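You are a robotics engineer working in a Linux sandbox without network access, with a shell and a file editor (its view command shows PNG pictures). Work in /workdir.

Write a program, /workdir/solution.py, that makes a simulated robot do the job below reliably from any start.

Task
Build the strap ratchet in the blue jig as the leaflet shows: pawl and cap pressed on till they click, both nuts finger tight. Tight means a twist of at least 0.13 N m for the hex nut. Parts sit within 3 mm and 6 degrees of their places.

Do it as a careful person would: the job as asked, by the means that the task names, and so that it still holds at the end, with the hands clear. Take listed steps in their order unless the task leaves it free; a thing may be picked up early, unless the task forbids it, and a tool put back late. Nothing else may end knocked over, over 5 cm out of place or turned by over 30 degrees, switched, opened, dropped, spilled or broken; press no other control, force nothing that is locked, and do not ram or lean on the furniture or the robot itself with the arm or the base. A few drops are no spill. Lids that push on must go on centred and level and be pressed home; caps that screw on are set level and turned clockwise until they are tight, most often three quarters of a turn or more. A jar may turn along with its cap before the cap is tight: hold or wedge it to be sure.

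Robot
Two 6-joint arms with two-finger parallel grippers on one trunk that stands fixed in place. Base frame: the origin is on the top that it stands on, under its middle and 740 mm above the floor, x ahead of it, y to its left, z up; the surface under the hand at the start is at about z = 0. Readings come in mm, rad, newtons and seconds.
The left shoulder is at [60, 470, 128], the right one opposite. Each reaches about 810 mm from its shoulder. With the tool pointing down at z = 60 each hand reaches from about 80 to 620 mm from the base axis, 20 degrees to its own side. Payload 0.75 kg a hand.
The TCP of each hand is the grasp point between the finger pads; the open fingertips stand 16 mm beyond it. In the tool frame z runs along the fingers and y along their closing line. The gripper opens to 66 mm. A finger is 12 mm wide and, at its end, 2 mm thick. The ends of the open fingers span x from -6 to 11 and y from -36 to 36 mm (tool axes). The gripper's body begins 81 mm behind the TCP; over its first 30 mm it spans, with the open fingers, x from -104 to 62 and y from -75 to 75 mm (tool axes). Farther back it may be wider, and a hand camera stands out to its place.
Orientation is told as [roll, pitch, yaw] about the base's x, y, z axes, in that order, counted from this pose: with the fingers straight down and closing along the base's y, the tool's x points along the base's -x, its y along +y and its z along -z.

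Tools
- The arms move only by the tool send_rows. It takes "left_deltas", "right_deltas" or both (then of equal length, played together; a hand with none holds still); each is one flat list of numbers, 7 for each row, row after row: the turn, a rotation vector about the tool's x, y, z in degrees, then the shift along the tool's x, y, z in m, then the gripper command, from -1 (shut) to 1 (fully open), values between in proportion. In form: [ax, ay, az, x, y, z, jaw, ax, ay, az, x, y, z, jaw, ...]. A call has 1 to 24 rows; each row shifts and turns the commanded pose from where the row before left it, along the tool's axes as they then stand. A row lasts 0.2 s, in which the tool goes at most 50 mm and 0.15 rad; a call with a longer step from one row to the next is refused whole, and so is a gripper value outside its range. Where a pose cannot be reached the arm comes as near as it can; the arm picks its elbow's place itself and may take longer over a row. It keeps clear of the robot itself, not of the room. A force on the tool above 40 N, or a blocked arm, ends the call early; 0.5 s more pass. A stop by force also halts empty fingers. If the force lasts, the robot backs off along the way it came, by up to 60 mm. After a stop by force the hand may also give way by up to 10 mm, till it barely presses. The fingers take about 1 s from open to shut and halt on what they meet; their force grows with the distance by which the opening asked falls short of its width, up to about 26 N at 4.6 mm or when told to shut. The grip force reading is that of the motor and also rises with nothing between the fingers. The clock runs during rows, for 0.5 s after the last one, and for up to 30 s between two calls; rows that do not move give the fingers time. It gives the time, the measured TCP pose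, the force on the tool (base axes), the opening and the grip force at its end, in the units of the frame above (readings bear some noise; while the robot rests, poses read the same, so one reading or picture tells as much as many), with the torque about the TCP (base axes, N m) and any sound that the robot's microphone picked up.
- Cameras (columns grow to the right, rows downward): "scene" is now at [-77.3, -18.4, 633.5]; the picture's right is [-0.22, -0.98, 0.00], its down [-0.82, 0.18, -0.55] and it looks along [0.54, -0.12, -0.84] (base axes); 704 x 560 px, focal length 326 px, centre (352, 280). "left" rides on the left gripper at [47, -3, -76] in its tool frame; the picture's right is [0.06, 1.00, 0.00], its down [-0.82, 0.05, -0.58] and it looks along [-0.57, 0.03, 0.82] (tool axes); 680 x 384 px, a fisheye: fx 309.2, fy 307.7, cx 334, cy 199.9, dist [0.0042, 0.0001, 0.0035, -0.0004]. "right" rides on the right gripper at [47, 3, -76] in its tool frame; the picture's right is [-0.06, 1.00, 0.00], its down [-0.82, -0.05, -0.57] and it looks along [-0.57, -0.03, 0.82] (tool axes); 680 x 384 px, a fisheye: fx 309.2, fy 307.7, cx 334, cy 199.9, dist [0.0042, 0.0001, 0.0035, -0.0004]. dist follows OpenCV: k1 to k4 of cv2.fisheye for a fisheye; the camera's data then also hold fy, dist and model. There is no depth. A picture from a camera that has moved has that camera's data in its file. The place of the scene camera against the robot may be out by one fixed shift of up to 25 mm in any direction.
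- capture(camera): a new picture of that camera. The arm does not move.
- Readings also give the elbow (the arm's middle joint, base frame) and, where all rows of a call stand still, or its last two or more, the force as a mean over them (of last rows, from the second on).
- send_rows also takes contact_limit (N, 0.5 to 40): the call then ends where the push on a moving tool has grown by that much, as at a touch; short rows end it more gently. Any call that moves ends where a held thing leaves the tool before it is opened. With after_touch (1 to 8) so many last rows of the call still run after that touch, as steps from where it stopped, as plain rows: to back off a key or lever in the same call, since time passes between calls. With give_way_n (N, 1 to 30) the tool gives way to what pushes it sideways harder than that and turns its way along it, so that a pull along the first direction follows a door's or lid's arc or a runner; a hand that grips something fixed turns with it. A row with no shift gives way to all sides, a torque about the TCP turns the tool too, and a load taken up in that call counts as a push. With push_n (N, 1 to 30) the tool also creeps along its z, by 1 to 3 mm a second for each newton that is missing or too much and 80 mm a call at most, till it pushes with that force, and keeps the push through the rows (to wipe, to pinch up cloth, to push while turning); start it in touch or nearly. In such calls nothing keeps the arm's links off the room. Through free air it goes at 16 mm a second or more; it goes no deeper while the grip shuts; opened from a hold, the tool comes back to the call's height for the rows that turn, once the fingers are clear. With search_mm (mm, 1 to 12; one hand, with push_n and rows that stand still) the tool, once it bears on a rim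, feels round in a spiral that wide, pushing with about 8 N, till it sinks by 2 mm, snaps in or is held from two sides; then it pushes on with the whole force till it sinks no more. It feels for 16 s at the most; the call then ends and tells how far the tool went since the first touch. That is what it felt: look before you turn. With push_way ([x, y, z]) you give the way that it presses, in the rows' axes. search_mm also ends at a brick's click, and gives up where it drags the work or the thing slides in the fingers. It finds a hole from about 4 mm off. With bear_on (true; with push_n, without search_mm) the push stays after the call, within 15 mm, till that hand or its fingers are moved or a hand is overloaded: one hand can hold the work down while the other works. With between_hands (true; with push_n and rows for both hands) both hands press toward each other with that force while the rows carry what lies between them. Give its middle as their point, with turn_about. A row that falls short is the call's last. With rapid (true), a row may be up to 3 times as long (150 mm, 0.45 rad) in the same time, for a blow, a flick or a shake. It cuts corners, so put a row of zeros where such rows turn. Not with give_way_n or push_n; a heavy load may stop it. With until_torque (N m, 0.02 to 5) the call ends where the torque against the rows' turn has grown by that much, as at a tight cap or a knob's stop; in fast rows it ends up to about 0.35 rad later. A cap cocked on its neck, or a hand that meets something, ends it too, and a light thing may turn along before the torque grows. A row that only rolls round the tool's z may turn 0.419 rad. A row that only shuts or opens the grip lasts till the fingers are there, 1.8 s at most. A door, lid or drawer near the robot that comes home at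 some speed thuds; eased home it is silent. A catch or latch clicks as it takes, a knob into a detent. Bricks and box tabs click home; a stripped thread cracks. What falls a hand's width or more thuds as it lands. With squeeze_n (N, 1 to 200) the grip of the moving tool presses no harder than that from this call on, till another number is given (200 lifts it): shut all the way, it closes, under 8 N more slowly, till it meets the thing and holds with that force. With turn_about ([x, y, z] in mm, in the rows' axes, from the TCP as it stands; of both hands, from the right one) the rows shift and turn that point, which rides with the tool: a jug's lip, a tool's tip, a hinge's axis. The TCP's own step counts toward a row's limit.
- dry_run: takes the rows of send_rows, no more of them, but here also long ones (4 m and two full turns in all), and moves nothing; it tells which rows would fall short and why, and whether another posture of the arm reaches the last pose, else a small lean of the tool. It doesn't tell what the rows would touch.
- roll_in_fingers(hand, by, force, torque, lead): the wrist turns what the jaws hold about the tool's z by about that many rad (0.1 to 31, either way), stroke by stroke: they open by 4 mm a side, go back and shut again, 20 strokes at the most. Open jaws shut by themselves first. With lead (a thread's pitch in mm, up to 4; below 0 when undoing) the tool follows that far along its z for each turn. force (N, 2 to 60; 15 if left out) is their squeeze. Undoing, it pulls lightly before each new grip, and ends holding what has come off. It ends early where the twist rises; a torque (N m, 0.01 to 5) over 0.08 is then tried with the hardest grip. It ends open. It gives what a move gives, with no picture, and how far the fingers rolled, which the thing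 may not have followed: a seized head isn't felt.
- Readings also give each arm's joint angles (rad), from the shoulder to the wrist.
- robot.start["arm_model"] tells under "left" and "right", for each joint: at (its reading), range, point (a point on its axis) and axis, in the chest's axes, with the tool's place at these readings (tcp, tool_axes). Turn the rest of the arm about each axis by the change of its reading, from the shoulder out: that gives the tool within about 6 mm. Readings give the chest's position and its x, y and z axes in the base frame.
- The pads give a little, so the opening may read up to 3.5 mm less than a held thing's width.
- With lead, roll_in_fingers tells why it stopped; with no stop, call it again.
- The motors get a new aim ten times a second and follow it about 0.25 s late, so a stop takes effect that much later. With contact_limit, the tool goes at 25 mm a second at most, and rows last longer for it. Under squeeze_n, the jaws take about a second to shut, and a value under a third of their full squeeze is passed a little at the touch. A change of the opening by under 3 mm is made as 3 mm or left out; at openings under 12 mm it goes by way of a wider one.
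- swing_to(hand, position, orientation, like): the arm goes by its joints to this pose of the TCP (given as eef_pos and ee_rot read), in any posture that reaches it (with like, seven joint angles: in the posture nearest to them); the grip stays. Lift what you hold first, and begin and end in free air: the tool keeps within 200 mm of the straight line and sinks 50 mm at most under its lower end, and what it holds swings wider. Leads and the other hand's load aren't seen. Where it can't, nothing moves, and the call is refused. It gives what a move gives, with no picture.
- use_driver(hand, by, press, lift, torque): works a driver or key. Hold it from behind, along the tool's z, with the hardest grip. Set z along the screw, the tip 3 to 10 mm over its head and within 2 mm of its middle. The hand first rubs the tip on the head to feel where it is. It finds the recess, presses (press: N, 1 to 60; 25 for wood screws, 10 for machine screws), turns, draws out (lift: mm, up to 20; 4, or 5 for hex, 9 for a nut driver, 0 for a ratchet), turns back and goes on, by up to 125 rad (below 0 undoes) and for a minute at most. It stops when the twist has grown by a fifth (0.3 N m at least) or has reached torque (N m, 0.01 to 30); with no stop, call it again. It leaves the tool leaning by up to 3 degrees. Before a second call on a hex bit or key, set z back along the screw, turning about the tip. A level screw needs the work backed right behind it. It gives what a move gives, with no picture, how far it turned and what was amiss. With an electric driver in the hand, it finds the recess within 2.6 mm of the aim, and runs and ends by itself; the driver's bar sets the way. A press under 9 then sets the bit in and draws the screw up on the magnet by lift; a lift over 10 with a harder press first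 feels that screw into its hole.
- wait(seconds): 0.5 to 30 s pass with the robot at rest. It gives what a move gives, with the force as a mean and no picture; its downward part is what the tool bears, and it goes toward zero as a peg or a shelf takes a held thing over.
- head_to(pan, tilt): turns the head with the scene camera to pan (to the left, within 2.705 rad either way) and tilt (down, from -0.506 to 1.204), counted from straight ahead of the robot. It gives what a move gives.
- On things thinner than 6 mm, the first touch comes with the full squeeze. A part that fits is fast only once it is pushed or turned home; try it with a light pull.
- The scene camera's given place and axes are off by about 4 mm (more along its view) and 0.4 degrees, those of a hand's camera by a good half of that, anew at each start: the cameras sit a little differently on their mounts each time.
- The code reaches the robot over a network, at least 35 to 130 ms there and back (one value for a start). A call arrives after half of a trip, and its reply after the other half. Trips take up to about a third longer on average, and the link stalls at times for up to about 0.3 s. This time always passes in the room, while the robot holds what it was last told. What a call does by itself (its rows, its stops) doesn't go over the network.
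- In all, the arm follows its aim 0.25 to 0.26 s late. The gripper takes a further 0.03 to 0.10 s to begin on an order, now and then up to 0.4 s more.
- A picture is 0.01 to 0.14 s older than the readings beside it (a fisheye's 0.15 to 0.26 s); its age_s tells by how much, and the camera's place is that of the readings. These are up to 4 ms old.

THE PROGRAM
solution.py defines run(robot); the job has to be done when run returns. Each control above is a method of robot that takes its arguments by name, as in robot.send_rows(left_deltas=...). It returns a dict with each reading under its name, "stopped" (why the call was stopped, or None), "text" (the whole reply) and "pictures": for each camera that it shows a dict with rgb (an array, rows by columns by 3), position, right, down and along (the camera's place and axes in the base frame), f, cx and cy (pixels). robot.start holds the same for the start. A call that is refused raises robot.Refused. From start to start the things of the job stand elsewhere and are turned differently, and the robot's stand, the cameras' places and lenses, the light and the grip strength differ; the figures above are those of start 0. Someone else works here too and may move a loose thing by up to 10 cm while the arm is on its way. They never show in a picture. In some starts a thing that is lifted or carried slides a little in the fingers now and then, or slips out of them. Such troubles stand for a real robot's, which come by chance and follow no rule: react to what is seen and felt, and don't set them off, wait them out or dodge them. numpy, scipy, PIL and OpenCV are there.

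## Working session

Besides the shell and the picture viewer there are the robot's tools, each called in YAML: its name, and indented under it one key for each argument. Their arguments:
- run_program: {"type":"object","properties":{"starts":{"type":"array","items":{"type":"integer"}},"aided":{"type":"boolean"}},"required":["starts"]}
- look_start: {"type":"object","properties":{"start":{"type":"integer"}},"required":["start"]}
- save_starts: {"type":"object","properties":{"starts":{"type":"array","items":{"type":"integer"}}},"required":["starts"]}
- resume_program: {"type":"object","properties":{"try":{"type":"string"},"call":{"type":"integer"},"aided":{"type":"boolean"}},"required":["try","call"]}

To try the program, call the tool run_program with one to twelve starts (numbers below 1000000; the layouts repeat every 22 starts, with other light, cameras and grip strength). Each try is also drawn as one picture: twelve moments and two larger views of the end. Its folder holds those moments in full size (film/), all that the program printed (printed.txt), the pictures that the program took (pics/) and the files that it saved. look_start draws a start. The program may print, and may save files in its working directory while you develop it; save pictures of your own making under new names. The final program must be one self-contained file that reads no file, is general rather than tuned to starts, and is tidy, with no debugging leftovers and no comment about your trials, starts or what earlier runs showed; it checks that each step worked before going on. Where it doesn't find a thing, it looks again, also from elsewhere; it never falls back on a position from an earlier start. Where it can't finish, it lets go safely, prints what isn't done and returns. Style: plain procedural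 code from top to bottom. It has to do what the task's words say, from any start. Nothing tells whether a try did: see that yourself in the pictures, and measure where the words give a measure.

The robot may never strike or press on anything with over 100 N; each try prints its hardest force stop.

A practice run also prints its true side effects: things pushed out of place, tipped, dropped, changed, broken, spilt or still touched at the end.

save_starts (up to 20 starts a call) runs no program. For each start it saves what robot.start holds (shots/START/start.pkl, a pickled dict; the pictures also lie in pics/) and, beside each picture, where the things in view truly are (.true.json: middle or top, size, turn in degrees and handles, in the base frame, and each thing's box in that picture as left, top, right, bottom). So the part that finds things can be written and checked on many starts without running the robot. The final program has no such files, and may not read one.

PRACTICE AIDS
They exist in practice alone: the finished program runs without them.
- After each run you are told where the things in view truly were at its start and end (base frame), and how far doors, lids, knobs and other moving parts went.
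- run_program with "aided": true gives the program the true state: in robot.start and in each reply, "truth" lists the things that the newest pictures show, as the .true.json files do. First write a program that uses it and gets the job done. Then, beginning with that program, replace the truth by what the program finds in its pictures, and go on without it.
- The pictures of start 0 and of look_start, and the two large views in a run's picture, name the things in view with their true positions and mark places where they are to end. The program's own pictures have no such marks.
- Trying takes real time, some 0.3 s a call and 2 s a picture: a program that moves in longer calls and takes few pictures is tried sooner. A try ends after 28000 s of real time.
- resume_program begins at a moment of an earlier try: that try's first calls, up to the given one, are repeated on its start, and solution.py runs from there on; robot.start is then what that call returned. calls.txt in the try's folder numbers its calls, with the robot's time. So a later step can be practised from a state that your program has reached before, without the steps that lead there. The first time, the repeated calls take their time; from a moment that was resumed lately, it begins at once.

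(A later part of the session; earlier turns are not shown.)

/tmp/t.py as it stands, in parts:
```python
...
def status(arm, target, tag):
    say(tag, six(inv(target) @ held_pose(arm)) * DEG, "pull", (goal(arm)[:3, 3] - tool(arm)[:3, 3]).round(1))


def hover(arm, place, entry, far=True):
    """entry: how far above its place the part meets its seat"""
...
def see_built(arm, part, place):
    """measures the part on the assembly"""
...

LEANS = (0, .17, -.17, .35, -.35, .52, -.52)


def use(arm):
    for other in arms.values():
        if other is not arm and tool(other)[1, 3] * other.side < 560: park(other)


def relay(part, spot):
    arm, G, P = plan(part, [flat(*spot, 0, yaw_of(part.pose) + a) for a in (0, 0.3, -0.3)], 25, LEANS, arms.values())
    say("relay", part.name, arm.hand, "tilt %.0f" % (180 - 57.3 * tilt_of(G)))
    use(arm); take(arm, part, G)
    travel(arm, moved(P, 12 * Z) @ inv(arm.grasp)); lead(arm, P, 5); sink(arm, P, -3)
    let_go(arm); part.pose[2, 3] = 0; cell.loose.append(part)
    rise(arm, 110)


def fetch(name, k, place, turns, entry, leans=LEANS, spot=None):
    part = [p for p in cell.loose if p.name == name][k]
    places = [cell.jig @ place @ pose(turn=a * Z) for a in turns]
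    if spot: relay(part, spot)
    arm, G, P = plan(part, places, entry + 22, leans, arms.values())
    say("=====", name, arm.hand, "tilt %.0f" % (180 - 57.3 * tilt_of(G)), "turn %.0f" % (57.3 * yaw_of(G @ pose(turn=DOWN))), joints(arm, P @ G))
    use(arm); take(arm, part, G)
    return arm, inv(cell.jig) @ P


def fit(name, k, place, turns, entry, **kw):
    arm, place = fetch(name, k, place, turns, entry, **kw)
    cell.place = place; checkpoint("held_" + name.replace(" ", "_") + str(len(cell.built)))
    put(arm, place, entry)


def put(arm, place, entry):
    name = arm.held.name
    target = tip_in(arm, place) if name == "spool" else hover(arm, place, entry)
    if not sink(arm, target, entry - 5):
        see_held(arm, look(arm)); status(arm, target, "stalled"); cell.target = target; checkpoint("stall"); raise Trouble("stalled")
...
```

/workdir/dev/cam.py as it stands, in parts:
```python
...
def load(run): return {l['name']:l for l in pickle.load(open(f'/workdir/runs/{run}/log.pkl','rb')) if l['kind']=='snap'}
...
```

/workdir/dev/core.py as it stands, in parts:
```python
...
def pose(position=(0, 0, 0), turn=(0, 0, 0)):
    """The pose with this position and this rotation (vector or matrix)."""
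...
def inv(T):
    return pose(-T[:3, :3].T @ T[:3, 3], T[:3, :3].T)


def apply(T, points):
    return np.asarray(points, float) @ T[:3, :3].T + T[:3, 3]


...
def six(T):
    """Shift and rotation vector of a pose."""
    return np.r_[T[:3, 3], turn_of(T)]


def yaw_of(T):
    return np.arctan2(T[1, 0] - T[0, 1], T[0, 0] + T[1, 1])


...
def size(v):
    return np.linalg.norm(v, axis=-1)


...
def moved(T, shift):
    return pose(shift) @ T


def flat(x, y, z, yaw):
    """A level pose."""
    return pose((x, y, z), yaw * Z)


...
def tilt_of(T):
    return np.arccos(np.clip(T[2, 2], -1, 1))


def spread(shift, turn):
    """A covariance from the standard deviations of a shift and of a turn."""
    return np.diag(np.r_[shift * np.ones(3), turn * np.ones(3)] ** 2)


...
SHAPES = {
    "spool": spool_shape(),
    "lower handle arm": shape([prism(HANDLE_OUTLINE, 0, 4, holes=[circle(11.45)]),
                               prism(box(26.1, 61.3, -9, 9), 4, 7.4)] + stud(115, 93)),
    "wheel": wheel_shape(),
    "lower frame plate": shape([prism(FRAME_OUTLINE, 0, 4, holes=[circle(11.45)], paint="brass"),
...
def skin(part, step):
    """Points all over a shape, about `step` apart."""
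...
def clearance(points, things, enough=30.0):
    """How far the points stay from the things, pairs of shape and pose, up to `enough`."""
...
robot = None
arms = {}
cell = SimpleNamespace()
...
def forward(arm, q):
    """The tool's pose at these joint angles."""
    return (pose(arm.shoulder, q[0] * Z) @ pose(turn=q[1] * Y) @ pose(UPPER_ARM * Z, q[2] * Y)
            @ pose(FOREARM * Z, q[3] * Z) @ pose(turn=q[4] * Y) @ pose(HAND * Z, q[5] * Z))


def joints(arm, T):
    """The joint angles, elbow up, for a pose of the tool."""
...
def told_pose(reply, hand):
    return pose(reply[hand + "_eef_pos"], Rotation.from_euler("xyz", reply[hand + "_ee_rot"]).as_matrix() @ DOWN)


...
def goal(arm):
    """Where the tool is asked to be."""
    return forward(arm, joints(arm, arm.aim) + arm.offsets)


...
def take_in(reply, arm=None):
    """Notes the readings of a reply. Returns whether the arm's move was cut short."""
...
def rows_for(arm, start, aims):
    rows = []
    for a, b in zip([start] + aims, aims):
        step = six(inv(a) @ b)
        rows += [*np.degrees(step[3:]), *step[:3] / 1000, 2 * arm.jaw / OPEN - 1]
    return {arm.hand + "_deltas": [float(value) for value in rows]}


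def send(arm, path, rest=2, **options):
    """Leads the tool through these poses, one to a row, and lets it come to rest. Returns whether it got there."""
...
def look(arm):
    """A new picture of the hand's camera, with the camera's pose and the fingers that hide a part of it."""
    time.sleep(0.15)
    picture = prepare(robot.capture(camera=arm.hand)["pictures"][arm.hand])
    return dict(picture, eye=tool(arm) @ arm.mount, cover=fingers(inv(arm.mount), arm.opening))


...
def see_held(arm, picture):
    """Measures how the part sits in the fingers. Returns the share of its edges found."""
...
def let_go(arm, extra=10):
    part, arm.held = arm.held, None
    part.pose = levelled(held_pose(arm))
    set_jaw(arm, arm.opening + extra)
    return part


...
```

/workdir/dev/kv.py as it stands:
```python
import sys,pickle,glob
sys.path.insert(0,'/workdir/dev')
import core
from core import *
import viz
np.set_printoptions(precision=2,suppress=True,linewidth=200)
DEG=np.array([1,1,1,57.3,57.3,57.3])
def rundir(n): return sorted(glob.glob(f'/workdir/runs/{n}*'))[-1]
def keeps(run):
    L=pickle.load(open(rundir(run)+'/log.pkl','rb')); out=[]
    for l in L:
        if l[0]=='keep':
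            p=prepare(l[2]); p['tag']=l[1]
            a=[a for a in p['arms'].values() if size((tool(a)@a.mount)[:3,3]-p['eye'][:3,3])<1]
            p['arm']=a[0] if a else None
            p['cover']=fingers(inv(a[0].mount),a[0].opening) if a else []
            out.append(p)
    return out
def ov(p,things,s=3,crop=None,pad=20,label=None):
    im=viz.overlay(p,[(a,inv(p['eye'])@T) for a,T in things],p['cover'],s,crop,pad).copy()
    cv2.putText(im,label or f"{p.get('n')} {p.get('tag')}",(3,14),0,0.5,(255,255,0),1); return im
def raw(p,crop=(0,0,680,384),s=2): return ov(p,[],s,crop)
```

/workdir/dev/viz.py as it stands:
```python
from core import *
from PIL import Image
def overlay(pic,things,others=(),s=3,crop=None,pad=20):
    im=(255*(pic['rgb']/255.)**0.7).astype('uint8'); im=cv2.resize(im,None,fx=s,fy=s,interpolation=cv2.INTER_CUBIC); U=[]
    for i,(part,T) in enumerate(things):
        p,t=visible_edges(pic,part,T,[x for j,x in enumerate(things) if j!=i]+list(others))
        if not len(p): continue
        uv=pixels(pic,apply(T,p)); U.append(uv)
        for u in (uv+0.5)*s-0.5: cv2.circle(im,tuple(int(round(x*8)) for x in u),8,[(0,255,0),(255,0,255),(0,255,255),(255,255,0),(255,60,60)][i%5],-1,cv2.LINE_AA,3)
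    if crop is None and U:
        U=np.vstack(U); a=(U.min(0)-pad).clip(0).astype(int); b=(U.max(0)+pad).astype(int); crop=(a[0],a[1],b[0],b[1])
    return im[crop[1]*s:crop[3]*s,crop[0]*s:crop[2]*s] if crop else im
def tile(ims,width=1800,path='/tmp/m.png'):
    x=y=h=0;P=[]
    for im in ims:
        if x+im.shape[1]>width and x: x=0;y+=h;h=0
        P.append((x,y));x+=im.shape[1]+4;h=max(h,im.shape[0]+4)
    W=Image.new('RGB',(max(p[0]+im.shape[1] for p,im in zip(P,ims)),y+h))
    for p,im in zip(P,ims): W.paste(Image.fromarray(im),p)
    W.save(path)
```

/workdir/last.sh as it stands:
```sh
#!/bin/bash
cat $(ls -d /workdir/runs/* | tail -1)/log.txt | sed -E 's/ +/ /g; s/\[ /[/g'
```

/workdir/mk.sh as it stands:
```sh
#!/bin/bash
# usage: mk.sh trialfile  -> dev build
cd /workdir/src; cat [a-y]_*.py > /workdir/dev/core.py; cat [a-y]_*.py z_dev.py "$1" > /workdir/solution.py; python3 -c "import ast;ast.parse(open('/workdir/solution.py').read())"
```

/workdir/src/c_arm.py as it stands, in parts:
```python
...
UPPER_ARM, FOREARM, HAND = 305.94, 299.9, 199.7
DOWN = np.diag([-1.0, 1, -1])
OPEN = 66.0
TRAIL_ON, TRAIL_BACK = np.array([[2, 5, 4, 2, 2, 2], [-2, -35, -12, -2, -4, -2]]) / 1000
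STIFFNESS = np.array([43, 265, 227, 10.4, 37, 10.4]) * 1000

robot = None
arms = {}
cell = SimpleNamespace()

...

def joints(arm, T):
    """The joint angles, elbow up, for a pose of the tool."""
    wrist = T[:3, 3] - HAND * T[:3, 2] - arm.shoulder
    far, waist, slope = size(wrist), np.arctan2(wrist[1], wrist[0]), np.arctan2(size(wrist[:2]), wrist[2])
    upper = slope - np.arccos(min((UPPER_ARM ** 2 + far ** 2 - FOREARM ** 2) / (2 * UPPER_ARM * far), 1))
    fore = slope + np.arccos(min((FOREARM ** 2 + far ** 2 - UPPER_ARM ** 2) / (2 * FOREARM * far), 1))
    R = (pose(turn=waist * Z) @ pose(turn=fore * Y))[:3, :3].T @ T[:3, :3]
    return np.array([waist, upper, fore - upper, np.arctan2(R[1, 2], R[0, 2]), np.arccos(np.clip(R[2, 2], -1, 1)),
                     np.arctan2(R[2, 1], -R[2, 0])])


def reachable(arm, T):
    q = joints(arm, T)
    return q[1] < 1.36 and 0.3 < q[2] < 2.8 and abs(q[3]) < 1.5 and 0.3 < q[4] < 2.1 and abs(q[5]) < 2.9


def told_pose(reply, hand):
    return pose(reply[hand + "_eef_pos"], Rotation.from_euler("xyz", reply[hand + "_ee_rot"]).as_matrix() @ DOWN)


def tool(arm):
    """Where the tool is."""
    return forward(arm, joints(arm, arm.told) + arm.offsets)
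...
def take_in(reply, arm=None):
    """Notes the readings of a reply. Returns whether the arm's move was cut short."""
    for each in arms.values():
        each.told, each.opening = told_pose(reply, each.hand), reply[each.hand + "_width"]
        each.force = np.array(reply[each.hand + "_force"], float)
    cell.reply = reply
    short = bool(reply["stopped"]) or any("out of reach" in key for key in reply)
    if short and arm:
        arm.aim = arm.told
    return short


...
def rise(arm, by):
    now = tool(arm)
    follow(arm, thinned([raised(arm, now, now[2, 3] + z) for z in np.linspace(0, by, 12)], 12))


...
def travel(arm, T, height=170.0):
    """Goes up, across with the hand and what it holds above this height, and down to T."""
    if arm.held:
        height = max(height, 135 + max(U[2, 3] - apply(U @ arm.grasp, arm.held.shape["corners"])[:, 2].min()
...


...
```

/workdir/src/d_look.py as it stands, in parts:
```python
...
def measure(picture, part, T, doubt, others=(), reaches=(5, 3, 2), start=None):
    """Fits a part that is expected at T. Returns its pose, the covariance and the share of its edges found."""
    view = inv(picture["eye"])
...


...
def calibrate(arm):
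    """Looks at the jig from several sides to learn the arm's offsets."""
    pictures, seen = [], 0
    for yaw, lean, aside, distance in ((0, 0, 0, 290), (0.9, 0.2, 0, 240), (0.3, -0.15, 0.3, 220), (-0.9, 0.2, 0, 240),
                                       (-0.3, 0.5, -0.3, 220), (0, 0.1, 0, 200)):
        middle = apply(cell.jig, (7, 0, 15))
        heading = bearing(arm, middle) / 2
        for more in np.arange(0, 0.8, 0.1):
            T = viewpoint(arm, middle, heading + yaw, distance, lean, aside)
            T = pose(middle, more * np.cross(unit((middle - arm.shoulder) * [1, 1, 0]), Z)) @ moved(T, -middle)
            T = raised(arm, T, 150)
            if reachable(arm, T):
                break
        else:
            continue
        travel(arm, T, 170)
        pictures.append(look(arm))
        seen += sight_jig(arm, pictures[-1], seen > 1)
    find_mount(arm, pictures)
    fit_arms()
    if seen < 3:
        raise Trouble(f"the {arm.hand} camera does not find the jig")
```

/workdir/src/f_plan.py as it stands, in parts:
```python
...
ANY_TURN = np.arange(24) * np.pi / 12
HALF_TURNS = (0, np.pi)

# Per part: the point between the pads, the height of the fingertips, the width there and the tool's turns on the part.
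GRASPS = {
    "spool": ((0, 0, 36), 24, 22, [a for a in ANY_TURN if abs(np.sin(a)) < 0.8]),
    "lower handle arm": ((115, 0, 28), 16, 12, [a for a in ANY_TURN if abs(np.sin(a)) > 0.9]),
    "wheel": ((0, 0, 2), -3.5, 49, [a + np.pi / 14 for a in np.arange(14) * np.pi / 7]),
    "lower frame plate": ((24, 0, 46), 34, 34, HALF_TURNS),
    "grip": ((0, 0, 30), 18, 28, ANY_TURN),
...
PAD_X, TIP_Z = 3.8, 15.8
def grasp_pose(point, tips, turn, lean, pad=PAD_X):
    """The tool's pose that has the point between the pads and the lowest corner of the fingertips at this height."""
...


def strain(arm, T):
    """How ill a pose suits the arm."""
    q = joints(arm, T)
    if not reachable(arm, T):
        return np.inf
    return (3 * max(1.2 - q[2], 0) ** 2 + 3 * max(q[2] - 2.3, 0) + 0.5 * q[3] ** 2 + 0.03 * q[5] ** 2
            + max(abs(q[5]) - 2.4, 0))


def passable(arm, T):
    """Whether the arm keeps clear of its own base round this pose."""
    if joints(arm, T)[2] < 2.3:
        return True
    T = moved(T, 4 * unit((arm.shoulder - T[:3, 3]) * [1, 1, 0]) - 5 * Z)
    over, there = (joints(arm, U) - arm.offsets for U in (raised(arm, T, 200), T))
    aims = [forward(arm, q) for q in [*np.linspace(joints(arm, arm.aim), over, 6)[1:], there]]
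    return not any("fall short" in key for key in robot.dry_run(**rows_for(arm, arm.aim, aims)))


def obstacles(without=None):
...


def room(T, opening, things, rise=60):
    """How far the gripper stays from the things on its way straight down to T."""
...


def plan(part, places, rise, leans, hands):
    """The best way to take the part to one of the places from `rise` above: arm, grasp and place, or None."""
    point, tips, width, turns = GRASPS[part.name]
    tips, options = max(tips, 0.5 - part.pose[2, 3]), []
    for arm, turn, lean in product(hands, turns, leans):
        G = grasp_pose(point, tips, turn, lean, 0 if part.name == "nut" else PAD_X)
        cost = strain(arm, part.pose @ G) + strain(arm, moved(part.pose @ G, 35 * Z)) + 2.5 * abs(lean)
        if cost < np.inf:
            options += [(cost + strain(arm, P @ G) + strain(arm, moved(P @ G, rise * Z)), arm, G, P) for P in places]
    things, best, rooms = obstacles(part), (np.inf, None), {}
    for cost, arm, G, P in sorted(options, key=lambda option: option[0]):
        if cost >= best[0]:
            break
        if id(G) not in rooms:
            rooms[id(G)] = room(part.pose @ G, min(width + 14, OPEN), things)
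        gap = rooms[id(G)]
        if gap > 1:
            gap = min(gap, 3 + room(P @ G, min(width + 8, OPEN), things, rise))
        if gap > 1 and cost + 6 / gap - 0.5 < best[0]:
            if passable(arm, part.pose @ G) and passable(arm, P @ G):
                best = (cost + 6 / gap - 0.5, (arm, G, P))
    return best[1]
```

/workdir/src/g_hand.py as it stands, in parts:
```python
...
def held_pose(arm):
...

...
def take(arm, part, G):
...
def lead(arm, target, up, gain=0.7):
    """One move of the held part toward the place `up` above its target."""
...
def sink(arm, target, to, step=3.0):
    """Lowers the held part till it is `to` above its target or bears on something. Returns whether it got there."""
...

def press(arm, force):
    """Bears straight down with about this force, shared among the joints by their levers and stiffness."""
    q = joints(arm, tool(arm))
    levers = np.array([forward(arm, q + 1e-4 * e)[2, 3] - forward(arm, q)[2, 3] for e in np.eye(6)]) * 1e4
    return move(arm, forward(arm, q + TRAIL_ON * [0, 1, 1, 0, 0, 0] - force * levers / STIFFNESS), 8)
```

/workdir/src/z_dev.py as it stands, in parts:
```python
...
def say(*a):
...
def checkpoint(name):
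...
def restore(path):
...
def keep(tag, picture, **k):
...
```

```bash
cd /workdir && ./last.sh | grep -v "jig found" | cut -c1-200
```

```text
[338 558s] ===== cap right tilt 20 turn 180 [0.94 0.7 1.06 0.23 1.11 2.45]
[343 572s] seen cap found 1.00 [-2.48 1.09 -0.03 -0. -0. -0. ]
[344 574s] [2.61 1.66 12.15 1. -0.46 -0.05] lag 6.1
[345 575s] [0.38 0.29 4.83 -0.08 0.29 -0.03] lag 5.8
[346 576s] [1.32 0.25 0.81 0.06 -0.2 -0.07] lag 5.8
[347 578s] [0.12 -0.17 -0.68 -0.09 -0.21 -0.03] lag 5.1
[348 579s] closed 30.1 25.9 [0.02 -0.17 -0.78 -0.09 -0.21 -0.03]
[350 581s] held found 0.97 [0.48 0.06 0.24 -0.09 0.18 -0.13] sd [0.4 0.2 0.37 1.28 2.49 2.17] w 30.1
[350 581s] checkpoint held_cap
[352 589s] arrived [-0.2 -2.65 30.13 -0.25 -0.5 -0.16] pull [-1.9 -0.1 -8.9]
[353 589s] held found 0.90 [-0.2 0.04 0.05 0.05 -0.32 0.09] sd [0.42 0.21 0.4 1.29 2.6 2.17] w 30.1
[354 591s] lead 22 [-0.61 -1.1 19.93 0.21 0.22 -0.1 ] pull [-2.4 0.1 -6.8]
[355 592s] lead 18 [-0.75 -0.97 18.81 0.21 0.34 0.13] pull [-3.1 0.6 -8.4]
[356 592s] held found 0.97 [-0.02 -0.03 0.06 0.04 -0.63 0.05] sd [0.43 0.21 0.38 1.29 2.68 2.17] w 30.1
[357 594s] lead 15 [-0.26 -0.03 9.59 0.21 0.68 -0.2 ] pull [-2.9 0.4 -5.5]
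[358 595s] lead 12 [0.51 1.22 9.51 0.47 0.35 0.3 ] pull [-1.9 -0.3 -6.8]
[359 596s] down [0.12 0.48 8.32 0.36 0.35 0.26] pull [-2.6 0.1 -8.6]
[360 597s] down [-0.5 0.7 5.31 0.47 0.35 0.19] pull [-2.4 0.7 -8.5]
[361 598s] down [-0.49 0.37 3.02 0.36 0.35 0.16] pull [-2.7 0.7 -9.3]
[362 600s] down [0.29 -0.04 2.77 0.25 0.07 0.24] pull [-3.1 0. -12. ]
[363 601s] down [0.91 -0.38 2.74 0.08 -0.33 0.19] pull [-3.3 -0.5 -14.9]
[364 601s] held found 0.93 [0.14 0.01 -0.24 0.08 -0.42 0.13] sd [0.43 0.21 0.37 1.31 2.7 2.17] w 30.1
[364 601s] end [0.89 -0.37 3. 0.2 0.08 0.1 ] pull [-3.3 -0.5 -14.9]
[364 601s] checkpoint set_cap
[370 610s] [-0.17 -0.38 11.18 0.22 0.2 0.3 ] lag 9.7 [2.6 3.9 5.1]
[371 611s] [-0.16 -0.37 4.12 -0.18 0.05 0.36] lag 9.9 [2.3 3.4 5.3]
[372 612s] [0.47 0.32 1.11 -0.23 0.1 -0.02] lag 10.0 [3.5 2. 6.6]
[373 614s] [0.8 1.6 0.78 0.11 0.1 -0.24] lag 12.5 [6.3 7.4 12.5]
[374 615s] press 5 [0.53 -0.05 0.43 -0.07 0.1 0.27] pull [0.28 -4. -13.5 ] [-0.6 -0.5 6.8] []
[375 616s] press 10 [0.91 -2.28 0.05 -0.71 -0.49 0.73] pull [0.41 -8.58 -22.9 ] [6.7 14.1 17.2] []
[376 618s] press 15 [0.25 -3.75 -0.03 -1.67 -1.79 1.68] pull [1.72 -14.24 -32.06] [2.5 11.6 17.9] []
[377 619s] press 20 [-0.65 -4.64 -0.4 -2.82 -3.51 2.87] pull [1.42 -19.11 -40.01] [6.7 16.6 23.9] []
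[378 620s] press 25 [-1.61 -7.64 -0.65 -4.33 -4.88 4.19] pull [-0.28 -20.67 -47.95] [5.4 16.6 26.1] []
 !! 379 send_rows stopped in row 3 (right hand): the force on the tool passed its limit at 40 N (the readings are from after the stop); the commanded pose is now the measured one []
[379 622s] press 30 [-1.51 -7.88 0.85 -4.63 -5.45 4.41] pull [0. 0. 0.] [1. 2.6 2.2] []
[382 625s] built cap found 0.85 0.94 [0.09 -0.41 2.08 0.01 0. 0. ] sd [0.11 0.1 0.54 0.23 0.23 2.29]
[382 625s] checkpoint built_cap
[382 625s] ===== pawl right tilt 20 turn -166 [0.97 0.99 0.56 0.26 1.36 -0.87]
[384 631s] seen pawl found 0.90 [0.75 -3.98 0.02 -0.14 0.09 0.29]
[385 633s] [-0.04 1.28 7.81 1.04 0.16 -0.48] lag 3.4
[386 634s] [-0.25 1.03 3.7 0.49 0.16 -0.09] lag 3.2
[387 635s] [0.13 -0.13 -0.61 -0.01 0.28 0.28] lag 2.6
[388 637s] closed 16.8 26.1 [0.69 -0.01 -0.7 -0.14 -0.07 0.11]
[390 639s] held found 1.00 [1.39 0.01 0.03 -1.73 0.07 -6.49] sd [0.22 0.11 0.17 0.57 0.6 0.38] w 16.8
[390 639s] checkpoint held_pawl
[392 647s] arrived [-0.85 1.75 30.99 0.16 0.6 -0.17] pull [-1.4 -1.7 18.4]
[393 647s] held found 0.94 [0.26 -0.02 -0.43 -0.05 1.06 -0.1 ] sd [0.2 0.1 0.17 0.51 0.48 0.33] w 16.8
[394 649s] lead 22 [0.41 1.72 16.02 -0.24 -0.93 -0.11] pull [-1.8 -0.7 14.2]
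[395 650s] lead 18 [0.09 -0.18 7.29 -0.76 -1.04 -0.24] pull [-1.3 -0.9 14.8]
[396 650s] held found 0.94 [-0.08 -0.02 0.1 -0.06 -0.35 0.12] sd [0.21 0.1 0.17 0.55 0.5 0.35] w 16.7
[397 652s] lead 15 [1.05 0.21 6.57 -0.65 -0.51 0.13] pull [-1.7 -0.4 14.9]
[398 653s] lead 12 [0.65 -0.2 6.17 -0.65 -0.51 0.13] pull [-1.6 -0.2 14.3]
[399 654s] down [0.7 -0.6 2.47 -0.63 -0.63 0.14] pull [-1.2 -0.2 15. ]
[400 656s] down [0.41 -0.2 1.59 -0.34 -0.37 0.26] pull [-1.5 -0.4 12.9]
[401 657s] down [0.41 -0.12 1.4 -0.11 -0.05 0.34] pull [-1.5 -0.3 10.1]
[402 658s] down [0.17 0.01 1.4 -0.01 0.08 0.3 ] pull [-1.6 -0.5 7.1]
[403 659s] down [0.07 0.05 1.31 0.11 0.38 0.36] pull [-1.6 -0.5 4.1]
[404 660s] down [-0.1 0.21 1.33 0.31 0.58 0.17] pull [-1.7 -0.6 1.1]
[405 662s] down [-0.3 0.23 1.23 0.36 0.58 0.15] pull [-1.7 -0.8 -1.8]
[406 663s] down [-0.45 0.35 1.24 0.45 0.71 0. ] pull [-1.8 -0.9 -4.8]
[407 663s] held found 0.86 [-0.05 0.09 0.12 -0.02 0.54 0.36] sd [0.26 0.1 0.2 0.54 0.57 0.38] w 16.7
[407 663s] end [-0.43 0.23 1.16 0.38 0.15 -0.32] pull [-1.8 -0.9 -4.8]
[407 663s] checkpoint set_pawl
[413 672s] [0.29 0.12 8.83 0.42 -0.29 -0.18] lag -16.1 [6.4 12.1 0.2]
[414 673s] [0.19 -0.83 8.99 0.26 0.12 -0.13] lag -11.1 [-1.5 -1.2 -3.2]
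[415 674s] [1.19 -1.15 6.7 0.18 -0.26 -0.04] lag -5.4 [5. 6.6 2.2]
[416 676s] [0.63 -0.09 3.91 0.45 -0.07 -0.2 ] lag -0.5 [6.7 9.2 5.4]
[417 677s] press 5 [1.83 -2.36 1.89 -0.2 -0.42 -0.08] pull [0.19 -3.54 -13.52] [-7.8 -9.4 1.7] []
[418 679s] press 10 [1.95 -2.93 1.13 -0.91 -1.64 0.34] pull [2.9 -10.32 -25.34] [5.9 13. 16.2] []
 SOUND 419 heard snap
[419 680s] press 15 [1.97 -3.68 0.1 -2. -3.32 0.99] pull [3.67 -14.93 -35.08] [5.1 16.5 20.5] []
 !! 420 send_rows stopped in row 4 (right hand): the force on the tool passed its limit at 40 N (the readings are from after the stop); the commanded pose is now the measured one []
[420 682s] press 20 [3.33 -5.63 0.72 -3.15 -5.44 1.77] pull [0. 0. 0.] [2.1 2.9 1.7] []
[421 684s] press 25 [2.93 -8.76 -1.12 -4.9 -6.93 2.43] pull [1.41 -20.05 -52.48] [7.4 17.9 26.7] []
 !! 422 send_rows stopped in row 3 (right hand): the force on the tool passed its limit at 40 N (the readings are from after the stop); the commanded pose is now the measured one []
[422 685s] press 30 [3.2 -8.95 -0.94 -5.39 -7.99 2.78] pull [0. 0. 0.] [5.1 7.8 4.2] []
[425 690s] built pawl found 0.64 0.83 [-0.24 -0.29 1.12 -0.01 0.03 -0.67] sd [0.26 0.07 0.38 0.22 0.22 0.25]
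[425 690s] checkpoint built_pawl
[425 690s] end wall 241 cpu 4
```

```bash
cd /workdir && cat > dev/r8.py <<'EOF'
import sys,pickle
sys.path.insert(0,'/workdir/dev')
from kv import *
L=pickle.load(open(rundir('030')+'/log.pkl','rb'))
d=pickle.load(open(rundir('030')+'/ck_set_cap.pkl','rb')); arm=d['arms']['right']; aim=arm.aim
n=338
for l in L[1:]:
    if l[0]=='keep': continue
    n+=1
    if n<=d['n'] or l[0]!='send_rows' or n>380: continue
    r=np.array(l[1]['right_deltas']).reshape(-1,7)
    for x in r: aim=aim@pose(x[3:6]*1000,np.radians(x[:3]))
    T=told_pose(l[2],'right'); q=joints(arm,T); qa=joints(arm,aim)
    J=np.array([six(inv(pose(T[:3,3]))@forward(arm,q+1e-5*e)@inv(pose(turn=T[:3,:3])))*1e5 for e in np.eye(6)])
    W=np.r_[l[2]['right_force'],np.array(l[2]['right_wrist_torque'])*1000]
    print(n,'q',(q*1000).round(),'meas-cmd',((q-qa)*1000).round(),'tau',(J@W/1000).round(2),'F',W[:3],l[2]['right_wrist_torque'])
print([l[2]['text'] for l in L if l[0]=='send_rows' and 'heard' in l[2]][0][-700:])
ims=[raw(p,s=1) for p in keeps('030') if p['tag'] in('after','built cap','built pawl','hand cap','hand pawl')]
viz.tile(ims[3:6]+ims[-3:],2100)
EOF
python3 dev/r8.py
```

```text
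365 q [ 924.  689. 1060.  257. 1119. 2435.] meas-cmd [ -7. -16. -19.   4.  14.  -5.] tau [-0.16 -1.06 -2.21  0.14 -1.12 -0.03] F [4.1 5.6 2.5] [-0.28, 0.17, 0.1]
366 q [ 922.  664.  974.  248. 1218. 2456.] meas-cmd [ 0. 29.  2.  3.  8. -5.] tau [ 0.6   4.03  3.03 -0.14  0.54 -0.01] F [-2.2 -1.2 -8.2] [0.32, -0.17, -0.06]
368 q [ 922.  663.  972.  246. 1217. 2460.] meas-cmd [ 0. 28.  0.  1.  7. -1.] tau [ 0.34  2.5   0.9   0.01 -0.37  0.02] F [ 1.2  3.1 -4.4] [0.03, 0.02, -0.01]
369 q [ 921.  663. 1026.  254. 1160. 2446.] meas-cmd [-5. -7. -8.  1.  5.  1.] tau [-0.18 -2.11 -2.36  0.12 -0.8  -0.02] F [2.9 3.7 4.7] [-0.34, 0.14, 0.08]
370 q [ 921.  664. 1035.  260. 1156. 2436.] meas-cmd [ -7. -12.  -9.   8.  10.  -7.] tau [ 0.02 -2.33 -2.5   0.25 -0.8  -0.01] F [2.6 3.9 5.1] [-0.32, 0.17, 0.08]
371 q [ 923.  671. 1046.  254. 1142. 2435.] meas-cmd [ -7. -13.  -9.   6.  11. -12.] tau [ 0.   -2.51 -2.49  0.36 -0.73  0.03] F [2.3 3.4 5.3] [-0.22, 0.25, 0.07]
372 q [ 924.  676. 1048.  253. 1135. 2441.] meas-cmd [ -6. -10. -15.   4.  15.  -8.] tau [-0.92 -3.24 -2.86 -0.03 -0.75 -0.05] F [3.5 2.  6.6] [-0.3, 0.15, 0.11]
373 q [ 924.  676. 1050.  256. 1127. 2443.] meas-cmd [ -6.  -9. -23.   5.  17.  -3.] tau [-0.66 -6.42 -6.34  0.47 -2.2  -0.02] F [ 6.3  7.4 12.5] [-0.3, 0.16, 0.09]
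374 q [ 922.  675. 1053.  258. 1131. 2432.] meas-cmd [ -2. -17.  -8.  22.  -4. -11.] tau [ 0.01 -4.1  -2.62  0.38 -0.62  0.03] F [-0.6 -0.5  6.8] [0.33, -0.22, -0.12]
375 q [ 924.  672. 1056.  243. 1134. 2428.] meas-cmd [  2. -28. -17.  27. -11.  -4.] tau [ 1.04 -9.3  -9.68  1.6  -3.82  0.05] F [ 6.7 14.1 17.2] [0.17, 0.13, 0.0]
376 q [ 932.  668. 1058.  216. 1137. 2425.] meas-cmd [  9. -40. -25.  31. -20.  -3.] tau [  2.13 -10.25  -9.46   1.85  -3.56   0.04] F [ 2.5 11.6 17.9] [0.63, -0.2, -0.11]
377 q [ 945.  665. 1061.  180. 1136. 2422.] meas-cmd [ 13. -49. -33.  33. -30.  -3.] tau [  1.63 -13.58 -13.26   1.85  -5.32   0.06] F [ 6.7 16.6 23.9] [0.74, -0.27, -0.13]
378 q [ 955.  662. 1061.  147. 1148. 2415.] meas-cmd [ 10. -60. -42.  38. -27.  -7.] tau [  2.23 -14.74 -13.86   1.93  -5.3    0.07] F [ 5.4 16.6 26.1] [0.77, -0.27, -0.12]
379 q [ 958.  659. 1059.  135. 1151. 2417.] meas-cmd [  4. -69. -53.  57. -42.   2.] tau [ 0.33 -1.05 -1.29  0.12 -0.51 -0.03] F [1.  2.6 2.2] [-0.13, 0.01, 0.03]
380 q [ 955.  639. 1021.  136. 1191. 2417.] meas-cmd [ -2. -51. -25.  61. -58.  -5.] tau [ 0.14  3.32  2.69 -0.14  0.52 -0.  ] F [-1.7 -2.  -7. ] [0.3, -0.22, -0.05]
per_force: 0.1
left_joint angles: [-0.469, -0.351, 0.0, 1.805, 0.068, 1.656, -0.026]
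left_elbow: [18.1, 449.1, 429.9]
right_eef_pos: [356.6, 47.0, 126.2]
right_ee_rot: [-0.042, -0.344, 1.717]
right_force: [5.1, 16.5, 20.5]
right_mean force: [5.25, 14.97, 20.23]
right_wrist_torque: [0.34, -0.08, -0.04]
right_width: 0.0
right_gripper_force: 20.4
right_joint angles: [0.984, 0.702, 0.0, 0.883, 0.204, 1.276, -0.759]
right_elbow: [191.9, -271.0, 319.1]
right joints allow a turn about the tool's z of: [3.665, -2.269]
chest position: [0.3, -0.1, 128.0]
chest axes: [[1.0, 0.0, 0.0002], [0.0, 1.0, 0.0], [-0.0002, 0.0, 1.0]]
head pan, tilt: [0.033, 1.11]
heard: snap
stops so far: 1, the hardest at 40 N
```

View /tmp/m.png

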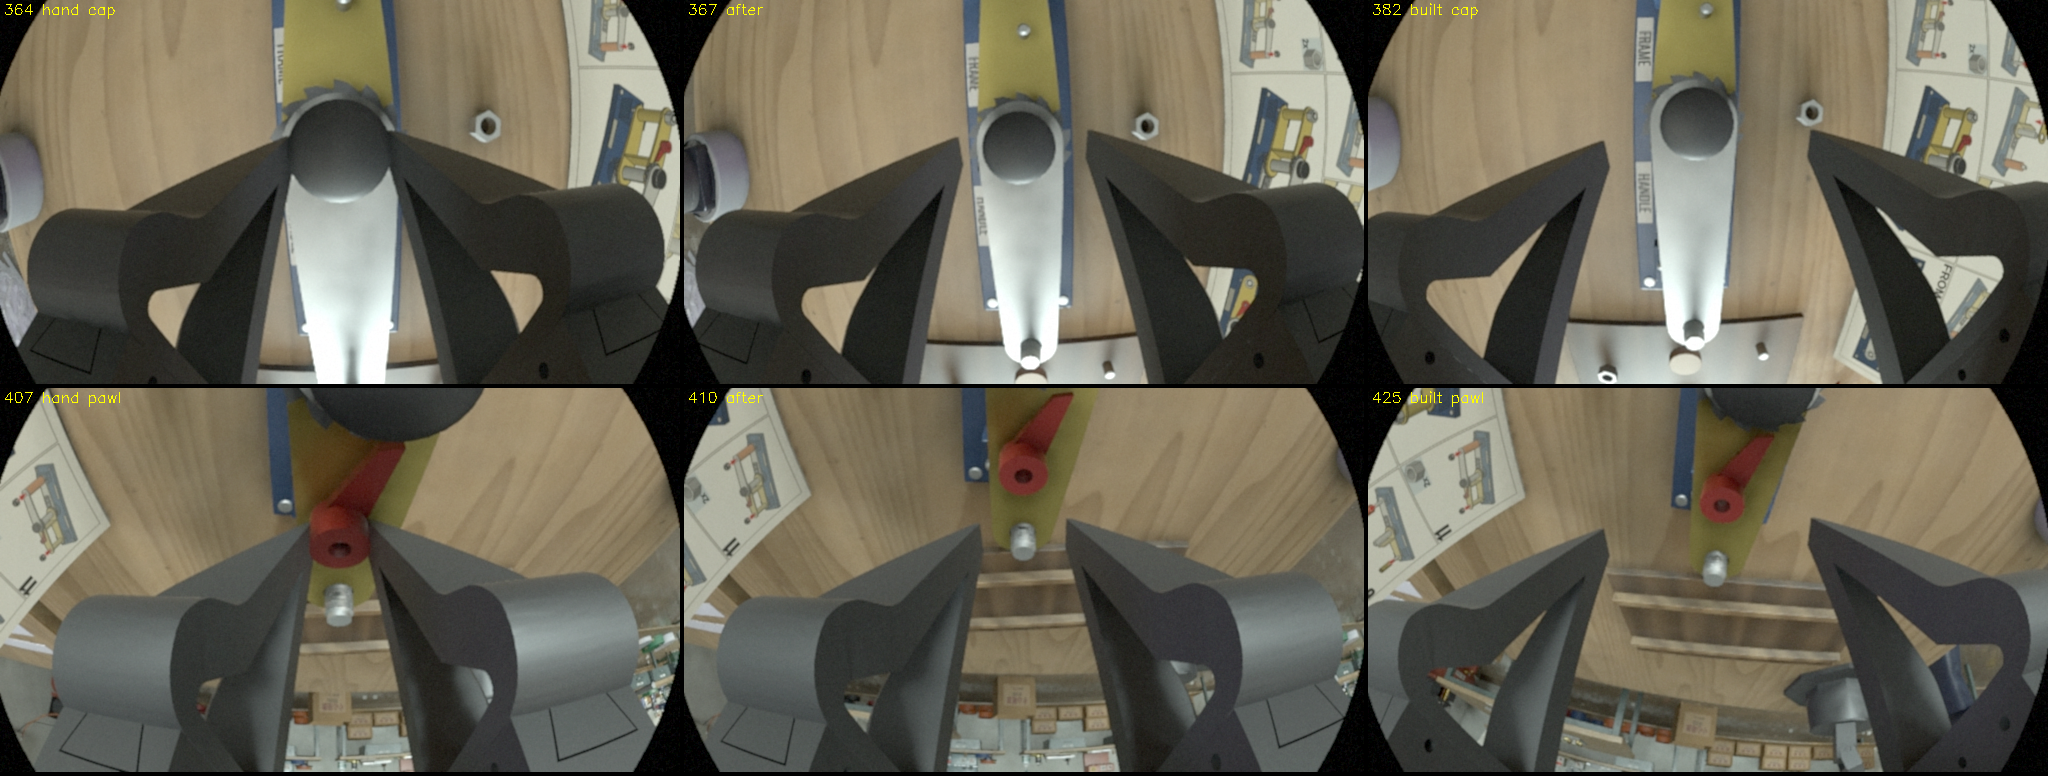

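```bash
cd /workdir && cat > trials/t8.py <<'EOF'


def push(arm, force, rows=6, **options):
    way = [float(v) for v in -arm.aim[2, :3]]
    reply = robot.send_rows(**rows_for(arm, arm.aim, [arm.aim] * rows), push_n=force, push_way=way, **options)
    take_in(reply, arm); arm.aim = arm.told
    print({k: v for k, v in reply.items() if k not in ("text", "pictures") and "left" not in k and "chest" not in k and "head " not in k and "elbow" not in k and "joint" not in k})
    return reply


def trial():
    restore("/workdir/runs/030_start17/ck_set_cap.pkl")
    arm = arms["right"]; target = cell.target
    for f in (10, 18, 24, 30):
        reply = push(arm, f); status(arm, target, "push %d" % f)
        if "heard" in reply: break
    send(arm, [goal(arm)]); status(arm, target, "still")
    see_held(arm, look(arm)); status(arm, target, "end")
    part = let_go(arm)
    see_built(arm, part, cell.place)
EOF
cat trials/lib.py trials/t8.py > /tmp/t.py; ./mk.sh /tmp/t.py
```

```text
(no output)
```

resume_program:
  try: "030_start17"
  call: 364

```text
start 17: the program ran to its end; ended at 614 s after 9 calls; force stops 0; side effects: none; picture: runs/031_start17/film.png
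truly, at the start (base frame, mm): slotted spool middle [438.0, -43.0, 49.0], turned -127.0 degrees; lower handle arm middle [404.0, 322.0, 67.0], turned -81.0 degrees; toothed wheel middle [350.0, -240.0, 23.0], turned -90.0 degrees; lower frame plate middle [331.0, 306.0, 59.0], turned -81.0 degrees; spacer sleeve middle [260.0, 35.0, 27.0], turned 105.0 degrees; handle grip middle [177.0, -396.0, 35.0], turned -3.0 degrees; upper frame plate middle [257.0, 295.0, 28.0], turned -81.0 degrees; toothed wheel middle [350.0, -340.0, 23.0], turned -90.0 degrees; upper handle arm middle [182.0, 289.0, 23.0], turned -81.0 degrees; locking pawl middle [563.0, -358.0, 7.0], turned 120.0 degrees; spool cap middle [176.0, -323.0, 7.0], turned -126.0 degrees; hex nut middle [265.0, -264.0, 15.0], turned -56.0 degrees; hex nut middle [451.0, 8.0, 6.0], turned 116.0 degrees; plate rest middle [296.0, 304.0, 11.0], turned -81.0 degrees; ratchet parts board middle [350.0, -300.0, 14.0], turned -90.0 degrees; leaflet middle [630.0, -64.0, 133.0], turned -90.0 degrees
truly, at the end (base frame, mm): slotted spool middle [350.0, 0.0, 65.0], turned -88.0 degrees; lower handle arm middle [351.0, -54.0, 72.0], turned -90.0 degrees; toothed wheel middle [351.0, 1.0, 32.0], turned -90.0 degrees; lower frame plate middle [351.0, 48.0, 72.0], turned -91.0 degrees; spacer sleeve middle [352.0, 100.0, 65.0], turned 67.0 degrees; handle grip middle [351.0, -113.0, 65.0], turned 54.0 degrees; upper frame plate middle [351.0, 48.0, 99.0], turned -91.0 degrees; toothed wheel middle [350.0, 1.0, 98.0], turned -90.0 degrees; upper handle arm middle [350.0, -55.0, 103.0], turned -90.0 degrees; locking pawl middle [563.0, -358.0, 7.0], turned 120.0 degrees; spool cap middle [350.0, 0.0, 112.0], turned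 89.0 degrees; hex nut middle [265.0, -264.0, 15.0], turned -56.0 degrees; hex nut middle [451.0, 8.0, 6.0], turned 116.0 degrees; leaflet middle [630.0, -64.0, 133.0], turned -90.0 degrees; ratchet parts board middle [350.0, -300.0, 14.0], turned -90.0 degrees; plate rest middle [296.0, 304.0, 11.0], turned -81.0 degrees
-0.1  0.1]
[373 614s] built cap found 0.84 0.97 [-0.95 -0.3   1.02  0.01 -0.01 -0.  ] sd [0.08 0.07 0.32 0.23 0.23 2.29]
[373 614s] end wall 34 cpu 1
```

```bash
cd /workdir && ./last.sh | grep -v "jig found" | cut -c1-600
```

```text
{'stopped': None, 'clock': 602.8, 'right_eef_pos': [351.8, -7.8, 124.2], 'right_ee_rot': [-0.028, 0.365, -1.599], 'right_force': [4.4, 2.6, 14.2], 'right_mean force': [5.36, 3.49, 14.94], 'right_wrist_torque': [-0.32, 0.19, 0.11], 'right_width': 30.1, 'right_gripper_force': 25.9}
[365 603s] push 10 [0.89 -0.39 2.81 0.2 0.08 -0.01] pull [0. 0. 0.]
{'stopped': None, 'clock': 604.6, 'right_eef_pos': [352.3, -7.4, 123.9], 'right_ee_rot': [-0.017, 0.384, -1.599], 'right_force': [3.9, 1.5, 22.0], 'right_mean force': [4.9, 2.91, 19.45], 'right_wrist_torque': [-0.3, 0.18, 0.08], 'right_width': 30.1, 'right_gripper_force': 25.5}
[366 605s] push 18 [1.59 -1.07 2.73 -0.4 -1. -0.22] pull [0. 0. 0.]
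 SOUND 367 heard snap
{'stopped': None, 'clock': 606.4, 'right_eef_pos': [352.4, -6.3, 120.1], 'right_ee_rot': [-0.012, 0.4, -1.597], 'right_force': [4.4, -0.9, 29.9], 'right_mean force': [3.3, 0.21, 25.53], 'right_wrist_torque': [-0.31, 0.46, 0.2], 'right_width': 30.3, 'right_gripper_force': 25.9, 'heard': 'snap'}
[367 606s] push 24 [2.93 -1.2 -0.91 -0.68 -1.91 -0.19] pull [0. 0. 0.]
[368 608s] still [3.03 -1.2 -1.01 -0.68 -1.91 -0.19] pull [0. -0.1 0.1]
[369 608s] held found 0.81 [0.01 0.04 -3.06 0.09 -0.33 0.15] sd [0.43 0.21 0.35 1.31 2.69 2.16] w 30.1
[369 608s] end [1.79 -1.19 1.8 -0.54 -1.58 -0.3 ] pull [0. -0.1 0.1]
[373 614s] built cap found 0.84 0.97 [-0.95 -0.3 1.02 0.01 -0.01 -0. ] sd [0.08 0.07 0.32 0.23 0.23 2.29]
[373 614s] end wall 34 cpu 1
```

```bash
cd /workdir
python3 - <<'EOF'
p='/workdir/src/c_arm.py'; s=open(p).read()
a=s.index('def joints(arm, T):'); b=s.index('def told_pose')
s=s[:a]+'''def joints(arm, T):
    """The joint angles, elbow up, for a pose of the tool or for each of many."""
    wrist = T[..., :3, 3] - HAND * T[..., :3, 2] - arm.shoulder
    waist, slope = np.arctan2(wrist[..., 1], wrist[..., 0]), np.arctan2(size(wrist[..., :2]), wrist[..., 2])
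    far = size(wrist)
    upper = slope - np.arccos(np.minimum((UPPER_ARM ** 2 + far ** 2 - FOREARM ** 2) / (2 * UPPER_ARM * far), 1))
    fore = slope + np.arccos(np.minimum((FOREARM ** 2 + far ** 2 - UPPER_ARM ** 2) / (2 * FOREARM * far), 1))
    R = Rotation.from_euler("yz", -np.c_[np.ravel(fore), np.ravel(waist)] * -1).inv().as_matrix()
    R = R.reshape(T[..., :3, :3].shape) @ T[..., :3, :3]
    return np.array([waist, upper, fore - upper, np.arctan2(R[..., 1, 2], R[..., 0, 2]),
                     np.arccos(np.clip(R[..., 2, 2], -1, 1)), np.arctan2(R[..., 2, 1], -R[..., 2, 0])])


def strain(arm, T):
    """How ill a pose, or each of many, suits the arm: infinite where it is out of reach."""
    _, shoulder, elbow, twist, wrist, roll = np.abs(joints(arm, T))
    fits = (shoulder < 1.36) & (elbow > 0.3) & (elbow < 2.8) & (twist < 1.5) & (abs(wrist - 1.2) < 0.9) & (roll < 2.9)
    cost = 3 * (1.2 - elbow).clip(0) ** 2 + 3 * (elbow - 2.3).clip(0) + (roll - 2.4).clip(0)
    return np.where(fits, cost + 0.5 * twist ** 2 + 0.03 * roll ** 2, np.inf)


'''.replace('-np.c_[np.ravel(fore), np.ravel(waist)] * -1','np.c_[np.ravel(fore), np.ravel(waist)]')+s[b:]
s=s.replace('''STIFFNESS = np.array([43, 265, 227, 10.4, 37, 10.4]) * 1000
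''','')
s=s.replace('''    cell.reply = reply
''','''    cell.reply = reply
    cell.sounds += reply.get("heard") or ""
''')
s=s.replace("cell = SimpleNamespace()",'cell = SimpleNamespace(sounds="")')
open(p,'w').write(s)
p='/workdir/src/d_look.py'; s=open(p).read()
s=s.replace("if reachable(arm, T):","if strain(arm, T) < np.inf:")
open(p,'w').write(s)
p='/workdir/src/g_hand.py'; s=open(p).read()
s=s[:s.index('def press(arm, force)')]+'''def push(arm, force):
    """Bears straight down with this force for a moment."""
    down = [float(value) for value in -goal(arm)[2, :3]]
    take_in(robot.send_rows(**rows_for(arm, arm.aim, [arm.aim] * 7), push_n=force, push_way=down))
    arm.aim = arm.told
'''
open(p,'w').write(s)
p='/workdir/src/f_plan.py'; s=open(p).read()
a=s.index('def strain(arm, T)'); b=s.index('def passable')
s=s[:a]+s[b:]
s=s[:s.index('def plan(part')]+'''def grasps(part, leans):
    """The tool's poses on the part, and what each costs by its lean."""
    point, tips, _, turns = GRASPS[part.name]
    tips, pad = max(tips, 0.5 - part.pose[2, 3]), 0 if part.name == "nut" else PAD_X
    return (np.array([grasp_pose(point, tips, turn, lean, pad) for turn, lean in product(turns, leans)]),
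            2.5 * np.abs(np.tile(leans, len(turns))))


def effort(arm, places, holds, rise):
    """The strain of coming down on each of the places (rows) with each of the grasps (columns)."""
    T = np.array(places)[:, None] @ holds
    return strain(arm, T) + strain(arm, moved(T, rise * Z))


def plan(part, places, rise, leans, dues=0.0):
    """The best way to take the part to one of the places, each with its due, from `rise` above: arm, grasp and
    place, or None."""
    (holds, costs), hands, width = grasps(part, leans), list(arms.values()), GRASPS[part.name][2]
    costs = np.array([costs + effort(arm, [part.pose], holds, 35) + effort(arm, places, holds, rise)
                      + np.reshape(dues, (-1, 1)) for arm in hands])
    things, best, rooms = obstacles(part), (np.inf, None), {}
    for h, p, g in zip(*np.unravel_index(np.argsort(costs, None), costs.shape)):
        arm, P, G = hands[h], places[p], holds[g]
        if costs[h, p, g] >= best[0]:
            break
        if (h, g) not in rooms:
            gap = room(part.pose @ G, min(width + 14, OPEN), things)
            rooms[h, g] = gap if gap > 1 and passable(arm, part.pose @ G) else 0
        if rooms[h, g] and costs[h, p, g] + 6 / rooms[h, g] - 0.5 < best[0]:
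            gap = min(rooms[h, g], 3 + room(P @ G, min(width + 8, OPEN), things, rise))
            if gap > 1 and costs[h, p, g] + 6 / gap - 0.5 < best[0] and passable(arm, P @ G):
                best = (costs[h, p, g] + 6 / gap - 0.5, (arm, G, P))
    return best[1]


def plan_relay(part, places, rise, leans):
    """The best way to stand the part on a free spot of the table, from where it can go on to one of the places."""
    things, outline, spots, dues = obstacles(part), skin(part.shape, 12), [], []
    holds, costs = grasps(part, leans)
    onward = [(arm, costs + effort(arm, places, holds, rise).min(0)) for arm in arms.values()]
    for x, y in product(range(160, 480, 35), range(-315, 316, 35)):
        turned = [flat(x, y, 0, yaw) for yaw in ANY_TURN[::2]]
        due = np.min([(cost + effort(arm, turned, holds, 35)).min(1) for arm, cost in onward], 0)
        for P, cost in zip(turned, due):
            gap = clearance(apply(P, outline), things, 60) if cost < np.inf else 0
            if gap > 20:
                spots.append(P)
                dues.append(cost + 40 / gap + size(P[:3, 3] - part.pose[:3, 3]) / 500)
    return plan(part, spots, 25, LEANS, dues) if spots else None
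'''
s=s.replace("HALF_TURNS = (0, np.pi)\n","HALF_TURNS = (0, np.pi)\nLEANS = (0, 0.17, -0.17, 0.35, -0.35, 0.52, -0.52)\n")
open(p,'w').write(s)

p='/workdir/trials/lib.py'; s=open(p).read()
a=s.index('def relay(part'); b=s.index('def fit(name')
s=s[:a]+'''def fetch(name, k, place, turns, entry, leans=LEANS, spot=None):
    part = [p for p in cell.loose if p.name == name][k]
    places = [cell.jig @ place @ pose(turn=a * Z) for a in turns]
    t0 = time.process_time()
    way = plan(part, places, entry + 22, leans)
    if not way:
        arm, G, P = plan_relay(part, places, entry + 22, leans)
        say("relay", part.name, arm.hand, "tilt %.0f" % (180 - 57.3 * tilt_of(G)), six(P) * DEG, time.process_time() - t0)
        use(arm); take(arm, part, G)
        travel(arm, moved(P, 12 * Z) @ inv(arm.grasp)); lead(arm, P, 5); sink(arm, P, -3)
        let_go(arm); part.pose[2, 3] = 0; cell.loose.append(part)
        rise(arm, 110)
        way = plan(part, places, entry + 22, leans)
    arm, G, P = way
    say("=====", name, arm.hand, "tilt %.0f" % (180 - 57.3 * tilt_of(G)), "turn %.0f" % (57.3 * yaw_of(G @ pose(turn=DOWN))), joints(arm, P @ G))
    use(arm); take(arm, part, G)
    return arm, inv(cell.jig) @ P


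'''+s[b:]
s=s.replace("LEANS = (0, .17, -.17, .35, -.35, .52, -.52)\n","")
s+='''

def brief(reply):
    print({k: v for k, v in reply.items() if k not in ("text", "pictures", "truth") and not any(w in k for w in ("chest", "head ", "elbow", "joint", "eef", "ee_rot"))})
'''
open(p,'w').write(s)
EOF
cat > trials/t9.py <<'EOF'


def trial():
    restore("/workdir/runs/030_start17/ck_built_pawl.pkl")
    place = moved(flat(0, 0, 78, 0), apply(cell.built[1][1], 115 * X))
    arm, place = fetch("nut", 0, place, ANY_TURN[:4] + np.arange(6)[:, None] * np.pi / 3 if 0 else ANY_TURN, 15, (0,))
    cell.place = place; checkpoint("held_nut")
    target = hover(arm, place, 15)
    sink(arm, target, 8, 2)
    see_held(arm, look(arm)); status(arm, target, "end"); cell.target = target; checkpoint("set_nut")
    for by in (3, 6, 12):
        reply = robot.roll_in_fingers(hand=arm.hand, by=by, lead=1.75, torque=0.2)
        take_in(reply); arm.aim = arm.told; brief(reply); status(arm, target, "rolled")
        pic = look(arm); keep("rolled", pic)
        T = held_pose(arm)
        fits = [measure(pic, SHAPES["nut"], flat(*target[:2, 3], T[2, 3], a), spread([1, 1, 3], [.03, .03, .3]), [(cell.assembly, cell.jig)]) for a in np.arange(4) * np.pi / 12]
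        F, _, f = max(fits, key=lambda x: x[2]); say("nut", f, six(inv(target) @ F) * DEG)
        checkpoint("rolled%d" % by)
EOF
cat trials/lib.py trials/t9.py > /tmp/t.py; ./mk.sh /tmp/t.py; cat > dev/r9.py <<'EOF'
import sys,pickle,time
sys.path.insert(0,'/workdir/dev')
from kv import *
d=pickle.load(open(rundir('030')+'/ck_built_pawl.pkl','rb')); arms.update(d['arms']); cell.__dict__.update(d['cell'].__dict__)
a=arms['right']; print(joints(a,a.told), six(inv(forward(a,joints(a,a.told)))@a.told))
t=time.time(); [joints(a,a.told) for _ in range(1000)]; print(time.time()-t)
core.passable=lambda a,T:True
place = moved(flat(0, 0, 62, 0), apply(cell.built[3][1], 100 * X))
places=[cell.jig@place@pose(turn=k*Z) for k in ANY_TURN]
for p in cell.loose:
    t=time.time(); w=plan(p,places,37,(0,)); print(w, time.time()-t); w=plan_relay(p,places,37,(0,)); print(w[0].hand,six(w[2]),tilt_of(w[1]),time.time()-t)
EOF
python3 dev/r9.py
```

```text
[ 1.01  0.88  0.62  0.1   1.35 -0.75] [-0.  0.  0.  0.  0. -0.]
0.040206193923950195
None 0.0016200542449951172
right [195.   0.   0.   0.   0.   0.] 3.141592653589793 0.7551491260528564
None 0.0016620159149169922
left [475.   210.     0.    -0.    -0.    -2.62] 2.621592653589793 0.7578465938568115
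```

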